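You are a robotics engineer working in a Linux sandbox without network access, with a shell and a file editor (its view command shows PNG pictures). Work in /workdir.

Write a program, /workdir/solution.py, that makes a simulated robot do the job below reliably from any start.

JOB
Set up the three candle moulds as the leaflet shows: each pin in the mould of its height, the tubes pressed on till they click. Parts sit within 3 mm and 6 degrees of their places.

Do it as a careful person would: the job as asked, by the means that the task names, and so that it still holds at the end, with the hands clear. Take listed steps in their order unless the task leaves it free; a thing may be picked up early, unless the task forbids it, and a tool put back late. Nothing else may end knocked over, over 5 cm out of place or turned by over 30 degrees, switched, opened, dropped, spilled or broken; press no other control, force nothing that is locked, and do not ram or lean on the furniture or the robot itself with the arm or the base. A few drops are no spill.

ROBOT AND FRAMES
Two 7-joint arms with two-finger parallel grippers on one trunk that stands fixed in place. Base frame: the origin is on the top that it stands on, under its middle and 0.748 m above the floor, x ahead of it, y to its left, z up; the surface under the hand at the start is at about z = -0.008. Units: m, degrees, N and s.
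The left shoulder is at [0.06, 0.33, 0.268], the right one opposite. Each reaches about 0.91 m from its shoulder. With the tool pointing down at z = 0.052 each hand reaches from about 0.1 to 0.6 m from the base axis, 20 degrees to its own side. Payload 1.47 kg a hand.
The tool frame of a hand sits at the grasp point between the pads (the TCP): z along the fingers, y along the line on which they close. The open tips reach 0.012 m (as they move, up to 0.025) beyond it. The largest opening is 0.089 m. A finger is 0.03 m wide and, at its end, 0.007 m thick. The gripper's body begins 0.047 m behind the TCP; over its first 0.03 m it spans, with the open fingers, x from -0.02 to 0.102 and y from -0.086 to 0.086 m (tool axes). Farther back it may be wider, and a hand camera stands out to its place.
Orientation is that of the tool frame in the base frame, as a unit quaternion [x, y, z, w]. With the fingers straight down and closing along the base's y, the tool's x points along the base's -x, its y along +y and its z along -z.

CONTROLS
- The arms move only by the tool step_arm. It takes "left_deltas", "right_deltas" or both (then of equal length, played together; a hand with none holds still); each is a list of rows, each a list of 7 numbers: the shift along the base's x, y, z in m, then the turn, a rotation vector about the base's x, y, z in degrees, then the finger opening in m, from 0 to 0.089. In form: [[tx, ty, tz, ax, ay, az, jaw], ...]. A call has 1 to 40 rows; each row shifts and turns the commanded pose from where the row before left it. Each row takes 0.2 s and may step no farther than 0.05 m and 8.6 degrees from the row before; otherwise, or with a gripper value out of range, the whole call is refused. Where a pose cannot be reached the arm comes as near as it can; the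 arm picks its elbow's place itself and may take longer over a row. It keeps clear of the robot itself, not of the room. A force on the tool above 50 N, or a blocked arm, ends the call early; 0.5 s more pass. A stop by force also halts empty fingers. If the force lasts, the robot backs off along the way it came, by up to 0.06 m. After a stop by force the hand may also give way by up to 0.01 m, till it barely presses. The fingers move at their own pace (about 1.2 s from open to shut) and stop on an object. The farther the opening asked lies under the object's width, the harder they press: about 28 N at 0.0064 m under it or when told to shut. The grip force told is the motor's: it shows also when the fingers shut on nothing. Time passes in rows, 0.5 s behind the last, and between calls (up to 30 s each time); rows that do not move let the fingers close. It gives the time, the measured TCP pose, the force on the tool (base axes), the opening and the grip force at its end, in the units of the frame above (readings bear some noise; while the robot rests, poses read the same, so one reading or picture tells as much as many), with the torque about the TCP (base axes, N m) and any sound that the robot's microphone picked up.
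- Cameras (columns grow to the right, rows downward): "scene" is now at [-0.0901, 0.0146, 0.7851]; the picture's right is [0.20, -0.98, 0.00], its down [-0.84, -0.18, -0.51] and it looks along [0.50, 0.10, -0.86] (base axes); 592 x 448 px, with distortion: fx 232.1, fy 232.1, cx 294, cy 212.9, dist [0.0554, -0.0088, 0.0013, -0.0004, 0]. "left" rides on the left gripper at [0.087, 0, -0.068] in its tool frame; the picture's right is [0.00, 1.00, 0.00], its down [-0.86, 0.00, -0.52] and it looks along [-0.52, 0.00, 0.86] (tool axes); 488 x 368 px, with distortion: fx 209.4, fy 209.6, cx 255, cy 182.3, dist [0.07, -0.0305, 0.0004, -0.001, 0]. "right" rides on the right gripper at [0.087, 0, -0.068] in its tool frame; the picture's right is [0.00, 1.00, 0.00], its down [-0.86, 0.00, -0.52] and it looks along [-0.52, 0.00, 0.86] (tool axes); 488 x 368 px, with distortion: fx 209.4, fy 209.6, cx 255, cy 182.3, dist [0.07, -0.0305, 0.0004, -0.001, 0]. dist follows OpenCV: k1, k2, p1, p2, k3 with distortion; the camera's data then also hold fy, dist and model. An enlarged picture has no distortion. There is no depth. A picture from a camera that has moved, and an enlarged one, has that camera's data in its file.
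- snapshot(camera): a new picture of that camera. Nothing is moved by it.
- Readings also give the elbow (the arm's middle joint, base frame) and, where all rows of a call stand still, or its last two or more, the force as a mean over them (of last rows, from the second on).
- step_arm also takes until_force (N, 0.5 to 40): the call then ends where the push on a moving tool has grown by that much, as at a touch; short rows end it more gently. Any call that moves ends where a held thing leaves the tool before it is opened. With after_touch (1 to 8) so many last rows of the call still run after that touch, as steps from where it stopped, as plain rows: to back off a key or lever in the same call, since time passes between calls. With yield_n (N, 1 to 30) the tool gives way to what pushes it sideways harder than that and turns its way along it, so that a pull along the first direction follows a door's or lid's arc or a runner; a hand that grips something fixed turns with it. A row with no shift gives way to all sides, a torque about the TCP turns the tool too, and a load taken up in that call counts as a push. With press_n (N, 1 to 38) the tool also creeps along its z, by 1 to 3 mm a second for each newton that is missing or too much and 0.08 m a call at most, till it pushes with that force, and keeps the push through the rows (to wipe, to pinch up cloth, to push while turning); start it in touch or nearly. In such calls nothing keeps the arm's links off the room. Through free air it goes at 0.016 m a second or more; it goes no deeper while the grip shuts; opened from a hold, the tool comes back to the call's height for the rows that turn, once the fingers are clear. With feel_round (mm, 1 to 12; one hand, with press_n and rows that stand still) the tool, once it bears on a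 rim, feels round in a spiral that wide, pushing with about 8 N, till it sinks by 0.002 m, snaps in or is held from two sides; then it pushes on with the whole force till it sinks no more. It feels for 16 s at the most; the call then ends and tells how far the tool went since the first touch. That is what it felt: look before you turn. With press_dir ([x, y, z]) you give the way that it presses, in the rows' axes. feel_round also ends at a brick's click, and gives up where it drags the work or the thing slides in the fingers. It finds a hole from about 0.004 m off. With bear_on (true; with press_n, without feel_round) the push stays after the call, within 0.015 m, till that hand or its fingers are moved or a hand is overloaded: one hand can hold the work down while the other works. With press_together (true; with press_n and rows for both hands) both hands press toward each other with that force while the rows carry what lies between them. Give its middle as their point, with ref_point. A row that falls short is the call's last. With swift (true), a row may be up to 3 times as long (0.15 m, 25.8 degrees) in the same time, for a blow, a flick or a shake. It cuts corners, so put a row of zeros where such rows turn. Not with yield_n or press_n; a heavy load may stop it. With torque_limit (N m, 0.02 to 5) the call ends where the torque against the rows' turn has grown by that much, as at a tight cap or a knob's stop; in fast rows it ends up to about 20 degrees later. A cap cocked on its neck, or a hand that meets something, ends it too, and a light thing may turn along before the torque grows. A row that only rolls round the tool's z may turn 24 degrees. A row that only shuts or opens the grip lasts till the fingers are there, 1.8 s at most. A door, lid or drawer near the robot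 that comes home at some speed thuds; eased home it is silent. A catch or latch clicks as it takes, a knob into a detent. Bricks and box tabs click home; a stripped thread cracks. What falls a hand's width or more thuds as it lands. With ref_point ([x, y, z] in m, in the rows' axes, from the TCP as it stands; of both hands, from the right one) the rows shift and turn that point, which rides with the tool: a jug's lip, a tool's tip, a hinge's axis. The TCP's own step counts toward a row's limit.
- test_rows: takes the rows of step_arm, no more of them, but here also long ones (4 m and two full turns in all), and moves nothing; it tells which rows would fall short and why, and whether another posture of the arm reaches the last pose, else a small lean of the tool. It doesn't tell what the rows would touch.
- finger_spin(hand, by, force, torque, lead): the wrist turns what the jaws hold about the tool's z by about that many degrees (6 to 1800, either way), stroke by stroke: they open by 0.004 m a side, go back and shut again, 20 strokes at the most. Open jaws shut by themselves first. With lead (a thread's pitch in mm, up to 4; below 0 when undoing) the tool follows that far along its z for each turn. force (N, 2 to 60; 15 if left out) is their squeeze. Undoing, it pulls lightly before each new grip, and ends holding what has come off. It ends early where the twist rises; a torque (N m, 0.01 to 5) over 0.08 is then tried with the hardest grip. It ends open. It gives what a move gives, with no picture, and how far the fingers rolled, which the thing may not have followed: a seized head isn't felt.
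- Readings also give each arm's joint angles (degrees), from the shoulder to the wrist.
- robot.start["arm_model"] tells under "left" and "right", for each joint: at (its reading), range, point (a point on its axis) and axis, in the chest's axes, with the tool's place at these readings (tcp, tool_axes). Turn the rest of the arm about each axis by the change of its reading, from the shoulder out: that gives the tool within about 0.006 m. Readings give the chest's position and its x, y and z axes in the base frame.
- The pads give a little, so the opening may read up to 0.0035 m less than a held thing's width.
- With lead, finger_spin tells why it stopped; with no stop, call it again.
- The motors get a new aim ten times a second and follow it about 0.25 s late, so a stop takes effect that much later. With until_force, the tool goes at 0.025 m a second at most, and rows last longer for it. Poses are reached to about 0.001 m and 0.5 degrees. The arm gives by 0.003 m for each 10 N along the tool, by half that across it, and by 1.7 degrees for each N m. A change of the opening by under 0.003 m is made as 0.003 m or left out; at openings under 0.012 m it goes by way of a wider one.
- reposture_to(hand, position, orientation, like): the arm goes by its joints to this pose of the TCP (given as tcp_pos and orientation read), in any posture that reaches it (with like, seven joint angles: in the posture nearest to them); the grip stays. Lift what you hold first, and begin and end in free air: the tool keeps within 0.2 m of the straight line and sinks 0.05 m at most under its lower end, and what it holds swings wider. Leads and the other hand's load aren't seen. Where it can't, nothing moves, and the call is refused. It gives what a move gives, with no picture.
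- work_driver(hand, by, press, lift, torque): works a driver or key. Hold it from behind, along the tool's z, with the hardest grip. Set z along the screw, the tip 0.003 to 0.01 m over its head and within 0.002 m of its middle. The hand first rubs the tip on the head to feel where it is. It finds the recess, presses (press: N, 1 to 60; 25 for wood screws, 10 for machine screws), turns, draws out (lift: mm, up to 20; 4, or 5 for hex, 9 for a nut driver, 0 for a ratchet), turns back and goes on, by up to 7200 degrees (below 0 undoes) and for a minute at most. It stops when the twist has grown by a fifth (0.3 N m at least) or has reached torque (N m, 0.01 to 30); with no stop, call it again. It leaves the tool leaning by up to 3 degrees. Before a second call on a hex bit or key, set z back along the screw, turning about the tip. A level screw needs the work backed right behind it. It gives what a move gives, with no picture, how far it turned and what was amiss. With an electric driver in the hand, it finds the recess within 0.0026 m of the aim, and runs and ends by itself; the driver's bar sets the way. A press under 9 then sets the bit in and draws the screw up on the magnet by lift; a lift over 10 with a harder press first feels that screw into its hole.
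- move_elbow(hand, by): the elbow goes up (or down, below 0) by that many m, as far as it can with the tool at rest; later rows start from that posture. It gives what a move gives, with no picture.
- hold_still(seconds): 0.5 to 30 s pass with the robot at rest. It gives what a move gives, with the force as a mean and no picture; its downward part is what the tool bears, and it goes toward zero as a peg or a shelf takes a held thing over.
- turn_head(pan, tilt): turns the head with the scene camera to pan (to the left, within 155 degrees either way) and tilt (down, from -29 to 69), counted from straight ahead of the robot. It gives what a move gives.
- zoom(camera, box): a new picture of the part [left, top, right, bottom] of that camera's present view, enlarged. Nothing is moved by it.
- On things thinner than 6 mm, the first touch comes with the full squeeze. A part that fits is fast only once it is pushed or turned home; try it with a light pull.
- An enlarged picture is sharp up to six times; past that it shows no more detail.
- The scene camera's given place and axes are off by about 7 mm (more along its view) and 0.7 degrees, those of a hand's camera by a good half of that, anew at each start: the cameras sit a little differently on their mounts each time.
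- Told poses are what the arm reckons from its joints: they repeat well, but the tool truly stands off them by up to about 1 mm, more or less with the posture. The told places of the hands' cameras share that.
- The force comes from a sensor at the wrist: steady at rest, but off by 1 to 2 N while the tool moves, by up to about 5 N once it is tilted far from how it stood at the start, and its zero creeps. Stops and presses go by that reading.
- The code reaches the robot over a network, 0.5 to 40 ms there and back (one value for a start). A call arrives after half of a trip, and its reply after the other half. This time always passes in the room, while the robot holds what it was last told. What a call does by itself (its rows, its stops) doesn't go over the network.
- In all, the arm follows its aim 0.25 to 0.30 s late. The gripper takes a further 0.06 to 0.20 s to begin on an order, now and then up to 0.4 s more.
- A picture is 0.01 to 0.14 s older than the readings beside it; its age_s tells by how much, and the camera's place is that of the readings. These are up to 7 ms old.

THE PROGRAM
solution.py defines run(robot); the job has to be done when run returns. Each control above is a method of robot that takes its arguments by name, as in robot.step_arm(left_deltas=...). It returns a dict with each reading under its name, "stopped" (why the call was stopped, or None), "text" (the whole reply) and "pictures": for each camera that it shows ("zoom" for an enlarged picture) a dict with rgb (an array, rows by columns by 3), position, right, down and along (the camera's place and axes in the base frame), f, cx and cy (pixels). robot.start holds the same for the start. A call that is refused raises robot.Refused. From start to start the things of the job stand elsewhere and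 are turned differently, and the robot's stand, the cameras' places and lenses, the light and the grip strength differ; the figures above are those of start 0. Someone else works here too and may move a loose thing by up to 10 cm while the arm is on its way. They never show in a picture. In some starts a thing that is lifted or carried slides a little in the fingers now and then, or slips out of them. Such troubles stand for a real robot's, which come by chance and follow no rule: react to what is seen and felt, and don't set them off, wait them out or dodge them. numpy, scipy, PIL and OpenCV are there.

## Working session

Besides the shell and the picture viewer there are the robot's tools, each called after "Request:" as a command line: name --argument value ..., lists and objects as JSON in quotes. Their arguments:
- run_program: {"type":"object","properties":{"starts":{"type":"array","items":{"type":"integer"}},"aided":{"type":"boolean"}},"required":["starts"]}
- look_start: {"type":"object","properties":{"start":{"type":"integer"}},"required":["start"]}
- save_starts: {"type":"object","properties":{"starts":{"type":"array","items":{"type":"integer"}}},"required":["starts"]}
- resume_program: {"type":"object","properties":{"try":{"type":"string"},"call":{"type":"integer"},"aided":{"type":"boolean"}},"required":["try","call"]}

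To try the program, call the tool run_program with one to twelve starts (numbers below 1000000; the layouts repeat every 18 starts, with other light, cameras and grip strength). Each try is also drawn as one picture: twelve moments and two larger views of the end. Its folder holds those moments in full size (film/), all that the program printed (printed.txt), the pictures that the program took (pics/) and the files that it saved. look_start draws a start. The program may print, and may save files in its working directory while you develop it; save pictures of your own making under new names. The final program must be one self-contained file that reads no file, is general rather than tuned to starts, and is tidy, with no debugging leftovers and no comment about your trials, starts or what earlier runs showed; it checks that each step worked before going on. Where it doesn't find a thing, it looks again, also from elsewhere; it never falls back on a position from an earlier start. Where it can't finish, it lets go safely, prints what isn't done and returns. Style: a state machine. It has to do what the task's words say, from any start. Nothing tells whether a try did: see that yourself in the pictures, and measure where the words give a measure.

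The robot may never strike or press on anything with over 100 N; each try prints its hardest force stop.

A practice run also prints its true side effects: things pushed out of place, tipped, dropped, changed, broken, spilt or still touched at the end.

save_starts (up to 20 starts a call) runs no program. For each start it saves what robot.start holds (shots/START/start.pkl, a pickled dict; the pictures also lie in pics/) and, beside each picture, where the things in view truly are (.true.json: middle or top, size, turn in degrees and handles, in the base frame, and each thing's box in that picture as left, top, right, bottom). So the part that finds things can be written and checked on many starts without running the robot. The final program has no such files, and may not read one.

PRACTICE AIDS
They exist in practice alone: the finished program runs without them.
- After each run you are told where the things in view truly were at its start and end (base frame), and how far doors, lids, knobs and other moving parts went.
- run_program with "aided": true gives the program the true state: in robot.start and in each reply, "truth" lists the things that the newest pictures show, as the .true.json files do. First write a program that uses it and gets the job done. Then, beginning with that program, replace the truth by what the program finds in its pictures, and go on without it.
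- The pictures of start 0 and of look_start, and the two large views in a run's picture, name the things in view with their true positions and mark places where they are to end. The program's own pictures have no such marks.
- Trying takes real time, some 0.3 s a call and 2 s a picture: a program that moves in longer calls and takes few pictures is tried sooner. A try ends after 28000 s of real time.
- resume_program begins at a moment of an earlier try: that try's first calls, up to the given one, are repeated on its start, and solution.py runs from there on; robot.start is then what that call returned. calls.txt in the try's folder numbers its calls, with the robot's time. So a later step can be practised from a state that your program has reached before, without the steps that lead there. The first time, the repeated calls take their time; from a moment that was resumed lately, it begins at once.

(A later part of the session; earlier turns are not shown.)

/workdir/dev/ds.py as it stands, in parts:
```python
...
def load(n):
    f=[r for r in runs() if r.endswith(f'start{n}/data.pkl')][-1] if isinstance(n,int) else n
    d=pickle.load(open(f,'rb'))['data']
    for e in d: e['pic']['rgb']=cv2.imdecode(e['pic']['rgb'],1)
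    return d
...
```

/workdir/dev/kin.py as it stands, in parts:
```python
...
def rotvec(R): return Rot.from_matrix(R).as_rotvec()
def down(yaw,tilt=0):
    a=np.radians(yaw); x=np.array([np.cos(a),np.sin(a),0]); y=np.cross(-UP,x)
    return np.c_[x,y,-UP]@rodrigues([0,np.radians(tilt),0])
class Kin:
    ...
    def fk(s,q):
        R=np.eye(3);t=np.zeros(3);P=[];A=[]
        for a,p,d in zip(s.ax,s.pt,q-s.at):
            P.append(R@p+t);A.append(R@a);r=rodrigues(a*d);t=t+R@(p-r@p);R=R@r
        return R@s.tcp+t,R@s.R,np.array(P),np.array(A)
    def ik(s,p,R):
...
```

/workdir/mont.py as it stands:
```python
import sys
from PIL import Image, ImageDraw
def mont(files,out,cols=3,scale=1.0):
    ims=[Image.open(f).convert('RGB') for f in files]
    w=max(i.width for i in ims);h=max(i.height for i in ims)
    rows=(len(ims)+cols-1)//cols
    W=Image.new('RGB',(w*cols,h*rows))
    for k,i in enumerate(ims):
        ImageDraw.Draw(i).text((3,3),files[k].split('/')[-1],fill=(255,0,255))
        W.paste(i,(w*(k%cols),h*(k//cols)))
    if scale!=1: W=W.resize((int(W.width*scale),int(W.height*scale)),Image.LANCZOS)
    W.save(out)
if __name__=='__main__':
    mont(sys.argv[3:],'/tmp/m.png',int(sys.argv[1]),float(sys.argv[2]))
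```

View /tmp/m.png

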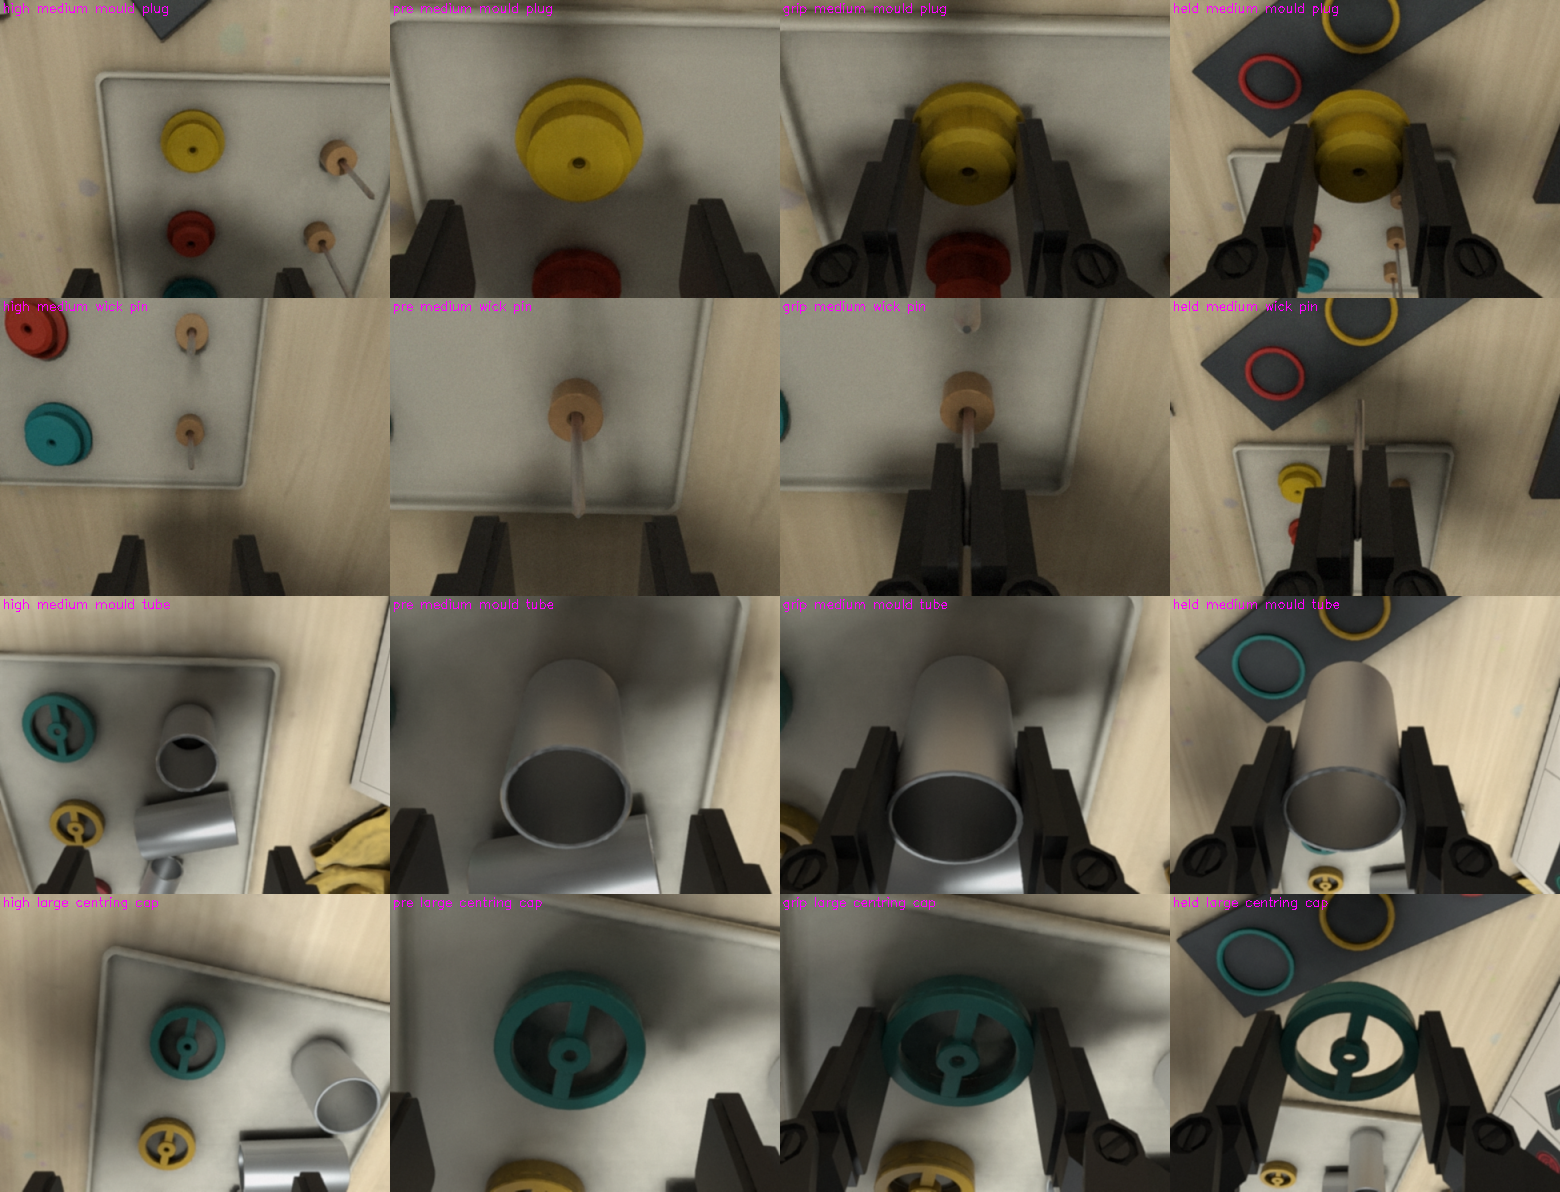

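```bash
cd /workdir
python3 - <<'E'
import json,numpy as np,pickle,sys
sys.path.insert(0,'dev');from kin import *
np.set_printoptions(precision=3,suppress=True,linewidth=200)
for n in range(18):
    T={}
    for m in (n,n+18):
      for c in ('left','right','scene'):
        t=json.load(open(f'shots/{m}/pics/000_{c}.true.json'))
        for x in (t if isinstance(t,list) else t['things']): T.setdefault(x['name'],x)
    p=T['mould plate'];c=np.array(p['centre'][:2]);a=np.radians(p['yaw']);u=np.array([np.cos(a),np.sin(a)])*.1
    S=[c-u,c,c+u];dl=[np.linalg.norm(s-[.06,.33]) for s in S];dr=[np.linalg.norm(s-[.06,-.33]) for s in S]
    l=T['leaflet'];sh=T.get('yellow t-shirt');cs=np.array(sh['corners'])[:,:2] if sh else np.zeros((1,2))
    px=max(x['centre'][0] for k,x in T.items() if any(q in k for q in('mould tube','cap','mould plug')))
    print(n,c,p['yaw'],'dl',np.array(dl),'dr',np.array(dr),'leaf',np.array(l['centre'][:2])-c,l['yaw'],'shirt x%.2f ymax%.2f'%(cs[:,0].min()-c[0],cs[:,1].max()-c[1]),'partx %.2f'%(px-c[0]),[k for k in T if not any(q in k for q in('mould','cap','pin','tray','leaf','shirt'))])
s=pickle.load(open('shots/0/start.pkl','rb'));k=Kin(s,'right')
for z in (.03,.1,.15,.2,.25,.3,.35):
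    ok=[r for r in np.arange(.1,.8,.01) if k.ik(np.array([.06+r*.6,-.33+r*.8,z]),down(0)) is not None];print(z,round(min(ok),2),round(max(ok),2))
E
```

```text
0 [0.34  0.156] 171.0 dl [0.424 0.33  0.241] dr [0.604 0.561 0.533] leaf [0.273 0.027] -92.0 shirt x0.21 ymax-0.30 partx 0.11 []
1 [0.258 0.038] -159.0 dl [0.388 0.353 0.344] dr [0.498 0.418 0.348] leaf [0.339 0.072] -93.0 shirt x0.21 ymax-0.25 partx 0.15 []
2 [0.354 0.087] -30.0 dl [0.283 0.381 0.48 ] dr [0.511 0.51  0.529] leaf [0.266 0.137] -88.0 shirt x0.20 ymax-0.26 partx 0.12 []
3 [0.254 0.099] -49.0 dl [0.202 0.302 0.402] dr [0.521 0.471 0.439] leaf [0.31  0.044] -92.0 shirt x0.18 ymax-0.32 partx 0.12 []
4 [0.312 0.196] -143.0 dl [0.34  0.285 0.259] dr [0.674 0.583 0.497] leaf [ 0.273 -0.108] -87.0 shirt x0.17 ymax-0.34 partx 0.07 []
5 [0.342 0.082] 129.0 dl [0.474 0.376 0.277] dr [0.48  0.499 0.536] leaf [0.284 0.002] -87.0 shirt x0.18 ymax-0.28 partx 0.14 []
6 [0.286 0.05 ] -5.0 dl [0.299 0.36  0.435] dr [0.409 0.442 0.494] leaf [0.289 0.026] -93.0 shirt x0.22 ymax-0.24 partx 0.13 []
7 [0.244 0.061] 5.0 dl [0.29  0.326 0.385] dr [0.391 0.432 0.49 ] leaf [0.377 0.024] -99.0 shirt x0.23 ymax-0.33 partx 0.17 []
8 [0.219 0.102] 163.0 dl [0.362 0.278 0.209] dr [0.477 0.46  0.466] leaf [0.381 0.032] -92.0 shirt x0.27 ymax-0.27 partx 0.19 []
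9 [0.272 0.046] -9.0 dl [0.291 0.354 0.432] dr [0.408 0.432 0.476] leaf [0.336 0.16 ] -95.0 shirt x0.22 ymax-0.23 partx 0.19 []
10 [0.243 0.164] -149.0 dl [0.292 0.247 0.238] dr [0.608 0.527 0.453] leaf [0.304 0.094] -90.0 shirt x0.23 ymax-0.29 partx 0.14 []
11 [0.254 0.184] -19.0 dl [0.151 0.243 0.339] dr [0.556 0.549 0.561] leaf [0.34 0.01] -86.0 shirt x0.24 ymax-0.33 partx 0.19 []
12 [0.232 0.196] 177.0 dl [0.305 0.218 0.148] dr [0.587 0.553 0.536] leaf [ 0.31  -0.097] -93.0 shirt x0.20 ymax-0.38 partx 0.13 []
13 [0.285 0.103] -153.0 dl [0.363 0.32  0.304] dr [0.572 0.488 0.411] leaf [0.34 0.05] -90.0 shirt x0.24 ymax-0.28 partx 0.14 []
14 [0.238 0.073] -6.0 dl [0.259 0.313 0.385] dr [0.421 0.441 0.481] leaf [0.305 0.032] -91.0 shirt x0.22 ymax-0.22 partx 0.11 []
15 [0.34  0.112] -16.0 dl [0.265 0.355 0.449] dr [0.504 0.523 0.56 ] leaf [ 0.269 -0.054] -95.0 shirt x0.12 ymax-0.32 partx 0.10 []
16 [0.373 0.104] 153.0 dl [0.485 0.386 0.288] dr [0.559 0.535 0.529] leaf [0.269 0.01 ] -99.0 shirt x0.12 ymax-0.37 partx 0.10 []
17 [0.227 0.076] 10.0 dl [0.28  0.304 0.356] dr [0.395 0.439 0.5  ] leaf [ 0.331 -0.021] -91.0 shirt x0.21 ymax-0.29 partx 0.15 []
0.03 0.24 0.72
0.1 0.22 0.72
0.15 0.18 0.71
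0.2 0.1 0.7
0.25 0.1 0.68
0.3 0.1 0.66
0.35 0.1 0.63
```

```bash
cd /workdir && cat > /tmp/ik.py <<'E'
import json,numpy as np,pickle,sys
sys.path.insert(0,'/workdir/dev');from kin import *
np.set_printoptions(precision=3,suppress=True,linewidth=200)
s=pickle.load(open('/workdir/shots/0/start.pkl','rb'));k=Kin(s,'left')
def ik(s,p,R,q5):
    sg=s.ax[0,2];w=p-0.25*R[:,2]-s.pt[0];az=np.arctan2(w[1],w[0])
    q=np.array([sg*az,0,0,2.4,np.radians(q5),0.7*np.cos(np.radians(q5)),0.]);q0=q.copy()
    R0=s.fk(q)[1];tw=R0.T@R;q[6]=sg*np.arctan2(tw[1,0]-tw[0,1],tw[0,0]+tw[1,1])
    W=np.array([0,0,1,0,1,0,0.])
    for it in range(60):
        p1,R1,P,A=s.fk(q);J=np.r_[np.cross(A,p1-P).T,0.3*A.T];e=np.r_[p-p1,0.3*rotvec(R@R1.T)]
        k=1e-3 if it<20 else 1e-5
        dq=np.linalg.solve(J.T@J+np.diag(k*W+k),J.T@e-k*W*(q-q0))
        q=np.clip(q+dq*min(1,0.4/np.abs(dq).max()),s.lim[:,0]+0.1,s.lim[:,1]-0.1)
        if it>=20 and np.abs(dq).max()<1e-3:break
    return q if np.linalg.norm(e)<1e-3 else None
if __name__=='__main__':
  for r in (.15,.2,.25):
    for q5 in (0,110,150):
        for z in (.03,.1,.2,.26):
            p=np.array([.06+r*.7,.33-r*.7,z]);q=ik(k,p,down(-45),q5)
            print(r,q5,z,None if q is None else (np.degrees(q).round(),k.fk(q)[2][3]))
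E
python3 /tmp/ik.py
```

```text
0.15 0 0.03 None
0.15 0 0.1 None
0.15 0 0.2 (array([ 45., -77.,  -0., 170.,   0.,  87.,  -0.]), array([-0.134,  0.523,  0.386]))
0.15 0 0.26 (array([ 45., -73.,  -0., 159.,   0.,  94.,  -0.]), array([-0.127,  0.516,  0.406]))
0.15 110 0.03 None
0.15 110 0.1 (array([ 113.,  -38.,  -46.,  165.,  144.,  -50., -126.]), array([0.155, 0.455, 0.521]))
0.15 110 0.2 None
0.15 110 0.26 None
0.15 150 0.03 None
0.15 150 0.1 None
0.15 150 0.2 None
0.15 150 0.26 None
0.2 0 0.03 None
0.2 0 0.1 None
0.2 0 0.2 (array([ 45., -60.,  -0., 165.,   0.,  75.,  -0.]), array([-0.102,  0.492,  0.458]))
0.2 0 0.26 (array([ 45., -60.,  -0., 155.,   0.,  85.,  -0.]), array([-0.1  ,  0.49 ,  0.461]))
0.2 110 0.03 None
0.2 110 0.1 None
0.2 110 0.2 None
0.2 110 0.26 None
0.2 150 0.03 None
0.2 150 0.1 None
0.2 150 0.2 None
0.2 150 0.26 None
0.25 0 0.03 (array([ 45., -16.,  -0., 174.,   0.,  22.,  -0.]), array([0.038, 0.351, 0.564]))
0.25 0 0.1 (array([ 45., -34.,  -0., 170.,   0.,  44.,  -0.]), array([-0.026,  0.416,  0.54 ]))
0.25 0 0.2 (array([ 45., -46.,  -0., 159.,   0.,  67.,  -0.]), array([-0.063,  0.453,  0.51 ]))
0.25 0 0.26 (array([ 45., -47.,  -0., 150.,   0.,  77.,  -0.]), array([-0.067,  0.457,  0.505]))
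0.25 110 0.03 None
0.25 110 0.1 None
0.25 110 0.2 None
0.25 110 0.26 None
0.25 150 0.03 None
0.25 150 0.1 None
0.25 150 0.2 None
0.25 150 0.26 None
```

```bash
cd /workdir && cat > /tmp/ik2.py <<'E'
exec(open('/tmp/ik.py').read().split("if __name__")[0])
rng=np.random.default_rng(0)
def solve(s,p,R,q,lim):
    for it in range(80):
        p1,R1,P,A=s.fk(q);J=np.r_[np.cross(A,p1-P).T,0.3*A.T];e=np.r_[p-p1,0.3*rotvec(R@R1.T)]
        dq=np.linalg.solve(J.T@J+1e-4*np.eye(7),J.T@e)
        q=q+dq*min(1,0.4/np.abs(dq).max());q[[0,2,4,6]]=(q[[0,2,4,6]]+np.pi)%(2*np.pi)-np.pi;q[[1,3,5]]=np.clip(q,lim[:,0]+.05,lim[:,1]-.05)[[1,3,5]]
        if np.linalg.norm(e)<2e-4:return q
for r,z in ((.15,.03),(.15,.1),(.2,.03),(.2,.1)):
    p=np.array([.06+r*.707,.33-r*.707,z]);out={}
    for t in range(500):
        q=solve(k,p,down(-45),rng.uniform(k.lim[:,0],k.lim[:,1]),k.lim)
        if q is None or abs(q[2])>np.radians(110):continue
        P=k.fk(q)[2];d=P[6]-P[5];phi=np.degrees(np.arctan2(d[1],d[0]))+45;phi=(phi+180)%360-180
        if phi<0 or P[3][2]<.3:continue
        out.setdefault((round(phi/15),q[1]>0,q[5]>0),(round(phi),np.degrees(q).round(),P[3]))
    print(r,z)
    for key in sorted(out): print('  ',*out[key])
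E
python3 /tmp/ik2.py
```

```text
0.15 0.03
   82 [147. -81. -84. 176.  96. -81. -82.] [0.33  0.445 0.319]
   82 [-33.  80.  96. 176.  97. -81. -82.] [0.329 0.445 0.322]
   86 [144. -63. -79. 175. 104. -64. -86.] [0.297 0.438 0.412]
   92 [-40.  47. 107. 174. 112. -49. -93.] [0.25  0.422 0.478]
   102 [ 135.  -35.  -69.  172.  122.  -38. -102.] [0.202 0.402 0.52 ]
   121 [ 126.  -21.  -63.  168.  137.  -29. -121.] [0.148 0.371 0.55 ]
   134 [ 119.  -16.  -59.  166.  147.  -26. -134.] [0.125 0.355 0.557]
   153 [ 103.  -10.  -50.  164.  161.  -23. -153.] [0.103 0.336 0.563]
   164 [  87.   -7.  -37.  164.  169.  -23. -164.] [0.092 0.326 0.564]
   178 [  51.   -5.   -5.  163.  179.  -22. -178.] [0.079 0.314 0.565]
0.15 0.1
   92 [141. -72. -60. 170. 123. -77. -93.] [0.298 0.465 0.385]
   100 [ 135.  -62.  -57.  169.  127.  -68. -100.] [0.266 0.472 0.43 ]
   126 [ 114.  -38.  -47.  165.  144.  -49. -126.] [0.155 0.454 0.522]
   130 [ 110.  -35.  -45.  164.  147.  -48. -130.] [0.142 0.448 0.529]
   143 [  97.  -29.  -37.  163.  155.  -44. -143.] [0.104 0.429 0.545]
   171 [  59.  -21.  -10.  161.  174.  -40. -171.] [0.039 0.382 0.56 ]
   175 [  53.  -20.   -6.  161.  177.  -40. -175.] [0.032 0.376 0.561]
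0.2 0.03
   47 [ -6. -70.  81. 176.  79.  71. -47.] [-0.206  0.249  0.375]
   49 [172.  82. -95. 176.  84.  83. -49.] [-0.22   0.238  0.312]
   89 [150. -81. -87. 166.  95. -82. -89.] [0.337 0.429 0.316]
   91 [-30.  69.  94. 165. 100. -71. -91.] [0.321 0.423 0.376]
   98 [148. -47. -84. 164. 110. -51. -99.] [0.266 0.398 0.472]
   105 [ -33.   36.   97.  162.  118.  -42. -106.] [0.23  0.379 0.507]
   118 [ 146.  -25.  -85.  160.  129.  -34. -118.] [0.19  0.354 0.535]
   116 [ -34.   27.   95.  160.  128.  -35. -116.] [0.195 0.358 0.532]
   139 [ 148.  -14.  -92.  156.  148.  -27. -139.] [0.149 0.323 0.552]
   132 [ -33.   17.   91.  157.  142.  -29. -132.] [0.16  0.332 0.549]
   157 [ 157.   -8. -105.  154.  162.  -25. -157.] [0.128 0.304 0.557]
   155 [ -25.    8.   77.  154.  160.  -25. -155.] [0.131 0.307 0.556]
   158 [ 158.   -7. -106.  154.  163.  -25. -158.] [0.127 0.303 0.557]
   163 [ -17.    6.   67.  154.  167.  -24. -163.] [0.122 0.299 0.558]
   178 [  34.    3.   12.  153.  179.  -24. -178.] [0.108 0.285 0.558]
0.2 0.1
   17 [ 26. -54.  26. 178.  25.  56. -18.] [-0.139  0.402  0.478]
   30 [ 12. -62.  43. 176.  41.  65. -30.] [-0.181  0.345  0.442]
   47 [ -9. -86.  62. 173.  61.  89. -47.] [-0.22   0.241  0.315]
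   90 [151. -86. -69. 163. 111. -92. -90.] [0.339 0.427 0.307]
   103 [ 142.  -60.  -68.  160.  121.  -69. -103.] [0.281 0.443 0.432]
   118 [ 133.  -42.  -65.  157.  132.  -55. -118.] [0.217 0.43  0.501]
   133 [ 123.  -29.  -61.  155.  144.  -46. -133.] [0.163 0.406 0.537]
   153 [ 105.  -18.  -50.  152.  159.  -41. -153.] [0.113 0.374 0.558]
   158 [  97.  -15.  -44.  152.  164.  -40. -158.] [0.101 0.365 0.561]
   175 [  59.  -10.  -12.  151.  177.  -39. -175.] [0.069 0.337 0.566]
```

```bash
cd /workdir && cat > dev/e8.py <<'E'
def ik2(s,p,R,phi):
    sg=s.ax[0,2];w=p-0.25*R[:,2]-s.pt[0];az=np.arctan2(w[1],w[0])
    q=np.radians([0,-20,-35*phi,160,155*phi,40-80*abs(phi),0.]);q[0]=sg*az+0.8*phi;q0=q.copy()
    R0=s.fk(q)[1];tw=R0.T@R;q[6]=sg*np.arctan2(tw[1,0]-tw[0,1],tw[0,0]+tw[1,1])
    W=np.array([0,0,1-abs(phi),0,1,0,0.])
    for it in range(60):
        p1,R1,P,A=s.fk(q);J=np.r_[np.cross(A,p1-P).T,0.3*A.T];e=np.r_[p-p1,0.3*rotvec(R@R1.T)]
        k=1e-3 if it<20 else 1e-5
        dq=np.linalg.solve(J.T@J+np.diag(k*W+k),J.T@e-k*W*(q-q0))
        q=np.clip(q+dq*min(1,0.4/np.abs(dq).max()),s.lim[:,0]+0.1,s.lim[:,1]-0.1)
        if it>=20 and np.abs(dq).max()<1e-3:break
    return q if np.linalg.norm(e)<1e-3 else None
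def run(robot):
    k=Kin(robot.start,'left');st={'r':robot.start}
    def say(tag,r):
        st['r']=r;print(tag,r['time_s'],r['left_tcp_pos'],r['left_orientation'],r['left_joint angles'],r['left_elbow'],r['left_wrist_force'],r['stopped'],[v for a,v in r.items() if 'reach' in a])
    def P(r,z,az=-50): return np.array([.06+r*np.cos(np.radians(az)),.33+r*np.sin(np.radians(az)),z])
    def jump(p,R,phi):
        q=ik2(k,p,R,phi)
        if q is None: print('noik',p);return
        q0=np.radians(st['r']['left_joint angles']);print('  plan',np.degrees(q).round(),'mid',k.fk((q+q0)/2)[0].round(3),'T',round(.72+np.degrees(abs(q-q0).max())/50,1))
        try: say('jump',robot.reposture_to(hand='left',position=p.tolist(),orientation=Rot.from_matrix(R).as_quat().tolist(),like=np.degrees(q).tolist()));return True
        except robot.Refused as e: print('refused',e)
    def dz(d,step=.03,**kw):
        n=int(np.ceil(abs(d)/step));say('dz',robot.step_arm(left_deltas=[[0,0,d/n,0,0,0,.05]]*n,**kw))
    dz(.08);jump(np.array([.35,.3,.33]),down(-90),0)
    for r,z,yaw,phi in ((.148,.2,-50,1),(.148,.12,-20,1),(.14,.2,-50,-1),(.18,.2,-110,-1),(.22,.2,40,1)):
        print('---',r,z,yaw,phi)
        jump(P(.3,z+.02,-35),down(-90),0)
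        if jump(P(r,z),down(yaw),phi):
            dz(.07-z);dz(-.025,.003,until_force=4);robot.snapshot(camera='scene');dz(.18)
    jump(P(.3,.2,-35),down(-90),0)
    for r in (.22,.2):
        if jump(P(r,.2),down(-50),0): dz(-.155);dz(.155)
E
cat dev/kin.py dev/e8.py > solution.py
```

```text
(no output)
```

Request:
run_program --starts '[0]' --aided true

```text
start 0: the program ran to its end; ended at 58 s after 31 calls; force stops 0; side effects: none; picture: runs/014_start0/film.png
truly, at the start (base frame, m): mould plate middle [0.34, 0.156, -0.001], turned 171.0 degrees; small mould plug middle [0.39, 0.412, 0.006], turned -95.0 degrees; small centring cap middle [0.331, -0.256, 0.003], turned -86.0 degrees; medium mould plug middle [0.383, 0.337, 0.006], turned -95.0 degrees; medium centring cap middle [0.326, -0.18, 0.003], turned -86.0 degrees; large mould plug middle [0.396, 0.488, 0.006], turned -95.0 degrees; large centring cap middle [0.322, -0.103, 0.003], turned -86.0 degrees; small mould tube middle [0.451, -0.326, 0.008], turned -123.0 degrees; medium mould tube middle [0.422, -0.097, 0.027], turned -86.0 degrees; large mould tube middle [0.404, -0.222, 0.018], turned -45.0 degrees; leaflet middle [0.613, 0.183, 0.124], turned -92.0 degrees; yellow t-shirt middle [0.629, -0.258, 0.025], its own corners (two of the hem, then the upper outer ends) [[0.534, -0.295, -0.005], [0.626, -0.294, -0.007], [0.701, -0.327, -0.005], [0.59, -0.165, -0.007]], the middle of its top edge [0.721, -0.213, 0.002], 23% lying open; tube tray middle [0.377, -0.177, -0.003], turned -86.0 degrees; plug tray middle [0.346, 0.416, 0.001], turned -95.0 degrees
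truly, at the end (base frame, m): mould plate middle [0.34, 0.156, -0.001], turned 171.0 degrees; small mould plug middle [0.39, 0.412, 0.006], turned -95.0 degrees; small centring cap middle [0.331, -0.256, 0.003], turned -86.0 degrees; medium mould plug middle [0.383, 0.337, 0.006], turned -95.0 degrees; medium centring cap middle [0.326, -0.18, 0.003], turned -86.0 degrees; large mould plug middle [0.396, 0.488, 0.006], turned -95.0 degrees; large centring cap middle [0.322, -0.103, 0.003], turned -86.0 degrees; small mould tube middle [0.451, -0.326, 0.008], turned -123.0 degrees; medium mould tube middle [0.422, -0.097, 0.027], turned -86.0 degrees; large mould tube middle [0.404, -0.222, 0.018], turned -45.0 degrees; yellow t-shirt middle [0.629, -0.258, 0.025], its own corners (two of the hem, then the upper outer ends) [[0.534, -0.295, -0.005], [0.626, -0.294, -0.007], [0.701, -0.327, -0.005], [0.59, -0.165, -0.007]], the middle of its top edge [0.721, -0.213, 0.002], 23% lying open; plug tray middle [0.346, 0.416, 0.001], turned -95.0 degrees; tube tray middle [0.377, -0.177, -0.003], turned -86.0 degrees; leaflet middle [0.613, 0.183, 0.124], turned -92.0 degrees
5.8, -33.7, -0.6, 148.6, -0.5, 65.2, -54.6] [-0.036, 0.4, 0.5409] [0.3, 0.0, 0.0] None []
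  plan [ -11.  -38.   38.  148. -155.  -66.   80.] mid [0.416 0.033 0.369] T 3.8
refused it found no way there; nothing moved
--- 0.22 0.2 40 1
  plan [ 35. -34.  -0. 149.   0.  65. -55.] mid [0.306 0.158 0.22 ] T 0.7
jump 33.5 [0.3054, 0.1579, 0.2198] [-0.707, 0.707, 0.001, 0.001] [35.8, -33.7, -0.6, 148.6, -0.5, 65.2, -54.6] [-0.036, 0.4, 0.5409] [0.2, -0.1, 0.0] None []
  plan [116. -31. -47. 141. 155. -63. -55.] mid [ 0.405 -0.008  0.366] T 3.8
jump 37.4 [0.2013, 0.1613, 0.2002] [0.939, 0.344, 0.001, 0.0] [114.6, -29.8, -46.1, 140.9, 156.1, -62.7, -55.8] [0.1421, 0.4179, 0.5402] [0.3, -0.1, 0.1] None []
dz 38.9 [0.2015, 0.161, 0.0703] [0.939, 0.343, 0.001, 0.0] [137.3, -14.2, -77.4, 150.1, 155.4, -35.5, -59.2] [0.1391, 0.3342, 0.5551] [0.2, 0.1, 0.3] None []
dz 41.3 [0.2011, 0.1616, 0.0449] [0.939, 0.343, 0.001, 0.0] [153.5, -15.2, -92.6, 151.7, 149.3, -31.2, -52.2] [0.1542, 0.3181, 0.55] [0.3, 0.1, 0.1] None []
dz 43.2 [0.2013, 0.1616, 0.2253] [0.939, 0.343, 0.001, 0.001] [119.6, -34.6, -46.4, 138.5, 153.7, -68.9, -51.1] [0.16, 0.4301, 0.5301] [0.1, 0.3, -0.1] None []
  plan [ 35. -33.  -0. 151.   0.  61. -55.] mid [ 0.409 -0.002  0.381] T 3.8
jump 46.9 [0.3056, 0.1586, 0.2003] [-0.707, 0.708, -0.001, 0.002] [34.9, -32.9, 0.1, 151.4, -0.1, 61.4, -55.0] [-0.034, 0.3959, 0.543] [0.3, 0.0, 0.1] None []
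  plan [ 50. -54.  -0. 163.   0.  71.  -0.] mid [0.25  0.156 0.204] T 1.8
jump 48.8 [0.2012, 0.1617, 0.1999] [0.906, -0.423, 0.0, 0.001] [48.9, -54.0, 0.8, 162.7, 0.8, 71.2, -0.9] [-0.0759, 0.4849, 0.483] [0.3, -0.1, 0.0] None []
dz 50.6 [0.201, 0.1619, 0.0452] [0.906, -0.424, -0.001, 0.0] [48.8, -28.6, 2.0, 178.7, 2.1, 30.0, -1.5] [-0.0029, 0.3999, 0.5501] [0.3, 0.2, 0.1] None []
dz 52.4 [0.2005, 0.1618, 0.2001] [0.906, -0.424, 0.001, 0.001] [48.9, -54.2, 0.9, 162.7, 0.9, 71.3, -1.0] [-0.0771, 0.4849, 0.4821] [0.4, 0.0, 0.0] None []
  plan [ 50. -60.  -0. 165.   0.  75.  -0.] mid [0.195 0.169 0.2  ] T 0.8
jump 53.3 [0.1883, 0.1764, 0.1999] [0.906, -0.424, 0.0, 0.001] [48.9, -60.0, 0.9, 164.9, 0.9, 74.9, -1.0] [-0.0901, 0.501, 0.46] [0.2, 0.0, 0.0] None []
dz 56.0 [0.1879, 0.1767, 0.0453] [0.906, -0.424, -0.001, 0.0] [97.5, -65.8, -72.1, 176.6, -70.5, 66.9, 43.8] [0.143, 0.5822, 0.4032] [0.0, 0.3, 0.0] None []
dz 57.9 [0.1886, 0.1768, 0.2003] [0.906, -0.423, 0.001, 0.002] [102.7, -78.0, -38.0, 161.6, -37.1, 92.4, 41.4] [0.153, 0.5939, 0.3689] [0.4, -0.2, 0.0] None []
```

```bash
cd /workdir && head -34 runs/014_start0/printed.txt | cut -c1-260; ls runs/014_start0/pics; python3 mont.py 3 1 runs/014_start0/pics/*scene.png
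```

```text
dz 1.2 [0.4462, 0.1226, 0.3337] [0.0, 1.0, 0.0, 0.001] [40.8, -8.2, -11.6, 108.3, -1.7, 79.7, -150.3] [0.074, 0.3321, 0.5648] [0.2, 0.1, 0.0] None []
  plan [  6. -37.  -0. 133.   0.  84. -84.] mid [0.407 0.224 0.341] T 2.0
jump 3.3 [0.3498, 0.3002, 0.3296] [-0.706, 0.708, -0.001, 0.001] [7.1, -36.9, -0.8, 132.7, -0.5, 84.1, -83.6] [-0.073, 0.3471, 0.5339] [0.3, -0.2, 0.0] None []
--- 0.148 0.2 -50 1
  plan [ 35. -34.  -0. 149.   0.  65. -55.] mid [0.341 0.225 0.275] T 1.3
jump 4.7 [0.3056, 0.1574, 0.2197] [-0.707, 0.708, 0.0, 0.002] [34.9, -33.8, 0.3, 148.8, 0.0, 65.0, -54.9] [-0.038, 0.398, 0.5409] [0.2, 0.0, 0.2] None []
  plan [ 111.  -46.  -33.  154.  155.  -69. -134.] mid [0.367 0.003 0.376] T 3.8
jump 8.7 [0.1543, 0.2165, 0.2001] [0.906, -0.423, -0.001, 0.001] [110.3, -45.7, -32.7, 153.7, 155.7, -68.8, -134.7] [0.1481, 0.488, 0.504] [0.1, 0.2, -0.1] None []
dz 10.3 [0.1551, 0.2165, 0.07] [0.906, -0.423, -0.002, 0.001] [114.8, -28.0, -47.9, 165.8, 146.6, -38.8, -132.3] [0.14, 0.41, 0.5433] [0.1, 0.1, 0.1] None []
dz 12.7 [0.1555, 0.2166, 0.045] [0.906, -0.423, -0.001, 0.001] [118.8, -21.2, -53.3, 166.6, 146.0, -30.9, -132.6] [0.134, 0.377, 0.5532] [0.0, 0.0, 0.2] None []
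dz 14.5 [0.1548, 0.2171, 0.2244] [0.906, -0.423, 0.0, 0.002] [111.0, -47.2, -31.1, 150.5, 156.8, -73.4, -134.5] [0.151, 0.492, 0.5001] [0.2, 0.3, -0.3] None []
--- 0.148 0.12 -20 1
  plan [ 35. -27.  -0. 158.   0.  49. -55.] mid [0.386 0.033 0.337] T 3.9
jump 18.6 [0.3063, 0.1582, 0.1402] [0.708, -0.706, 0.001, -0.001] [34.3, -26.8, 0.7, 157.8, 0.4, 48.9, -55.3] [-0.0109, 0.3771, 0.553] [-0.1, -0.2, -0.1] None []
  plan [ 102.  -33.  -35.  162.  155.  -49. -111.] mid [0.362 0.042 0.225] T 3.8
jump 22.4 [0.1548, 0.217, 0.1197] [0.985, -0.174, -0.002, 0.0] [103.2, -33.6, -35.9, 161.6, 154.9, -49.5, -111.1] [0.119, 0.4461, 0.5361] [0.2, 0.2, 0.0] None []
dz 23.4 [0.1553, 0.217, 0.07] [0.985, -0.174, -0.001, -0.001] [106.5, -23.4, -42.6, 164.6, 153.2, -36.3, -111.7] [0.117, 0.3972, 0.552] [0.1, -0.1, 0.0] None []
dz 25.8 [0.1549, 0.2165, 0.0452] [0.985, -0.174, -0.002, 0.0] [110.0, -16.8, -47.7, 165.3, 154.0, -28.8, -113.4] [0.114, 0.364, 0.5592] [0.2, 0.0, 0.1] None []
dz 27.6 [0.1553, 0.2168, 0.2244] [0.985, -0.175, 0.0, 0.001] [103.0, -43.5, -28.1, 149.8, 160.1, -71.1, -111.7] [0.1219, 0.488, 0.5129] [0.1, 0.1, -0.2] None []
--- 0.14 0.2 -50 -1
  plan [ 35. -34.  -0. 149.   0.  65. -55.] mid [0.385 0.014 0.39 ] T 3.9
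jump 31.8 [0.3055, 0.1581, 0.22] [-0.707, 0.707, 0.001, 0.001] [35.7, -33.8, -0.6, 148.7, -0.5, 65.2, -54.6] [-0.036, 0.4, 0.5409] [0.3, 0.0, 0.0] None []
  plan [ -12.  -48.   32.  155. -155.  -70.  132.] mid [0.411 0.058 0.378] T 4.5
refused it found no way there; nothing moved
--- 0.18 0.2 -110 -1
  plan [ 35. -34.  -0. 149.   0.  65. -55.] mid [0.306 0.158 0.22 ] T 0.7
jump 32.7 [0.3054, 0.1579, 0.2197] [-0.707, 0.707, 0.001, 0.001] [35.8, -33.7, -0.6, 148.6, -0.5, 65.2, -54.6] [-0.036, 0.4, 0.5409] [0.3, 0.0, 0.0] None []
  plan [ -11.  -38.   38.  148. -155.  -66.   80.] mid [0.416 0.033 0.369] T 3.8
refused it found no way there; nothing moved
--- 0.22 0.2 40 1
  plan [ 35. -34.  -0. 149.   0.  65. -55.] mid [0.306 0.158 0.22 ] T 0.7
jump 33.5 [0.3054, 0.1579, 0.2198] [-0.707, 0.707, 0.001, 0.001] [35.8, -33.7, -0.6, 148.6, -0.5, 65.2, -54.6] [-0.036, 0.4, 0.5409] [0.2, -0.1, 0.0] None []
  plan [116. -31. -47. 141. 155. -63. -55.] mid [ 0.405 -0.008  0.366] T 3.8
jump 37.4 [0.2013, 0.1613, 0.2002] [0.939, 0.344, 0.001, 0.0] [114.6, -29.8, -46.1, 140.9, 156.1, -62.7, -55.8] [0.1421, 0.4179, 0.5402] [0.3, -0.1, 0.1] None []
000_left.json
000_left.png
000_right.json
000_right.png
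000_scene.json
000_scene.png
008_scene.json
008_scene.png
016_scene.json
016_scene.png
028_scene.json
028_scene.png
```

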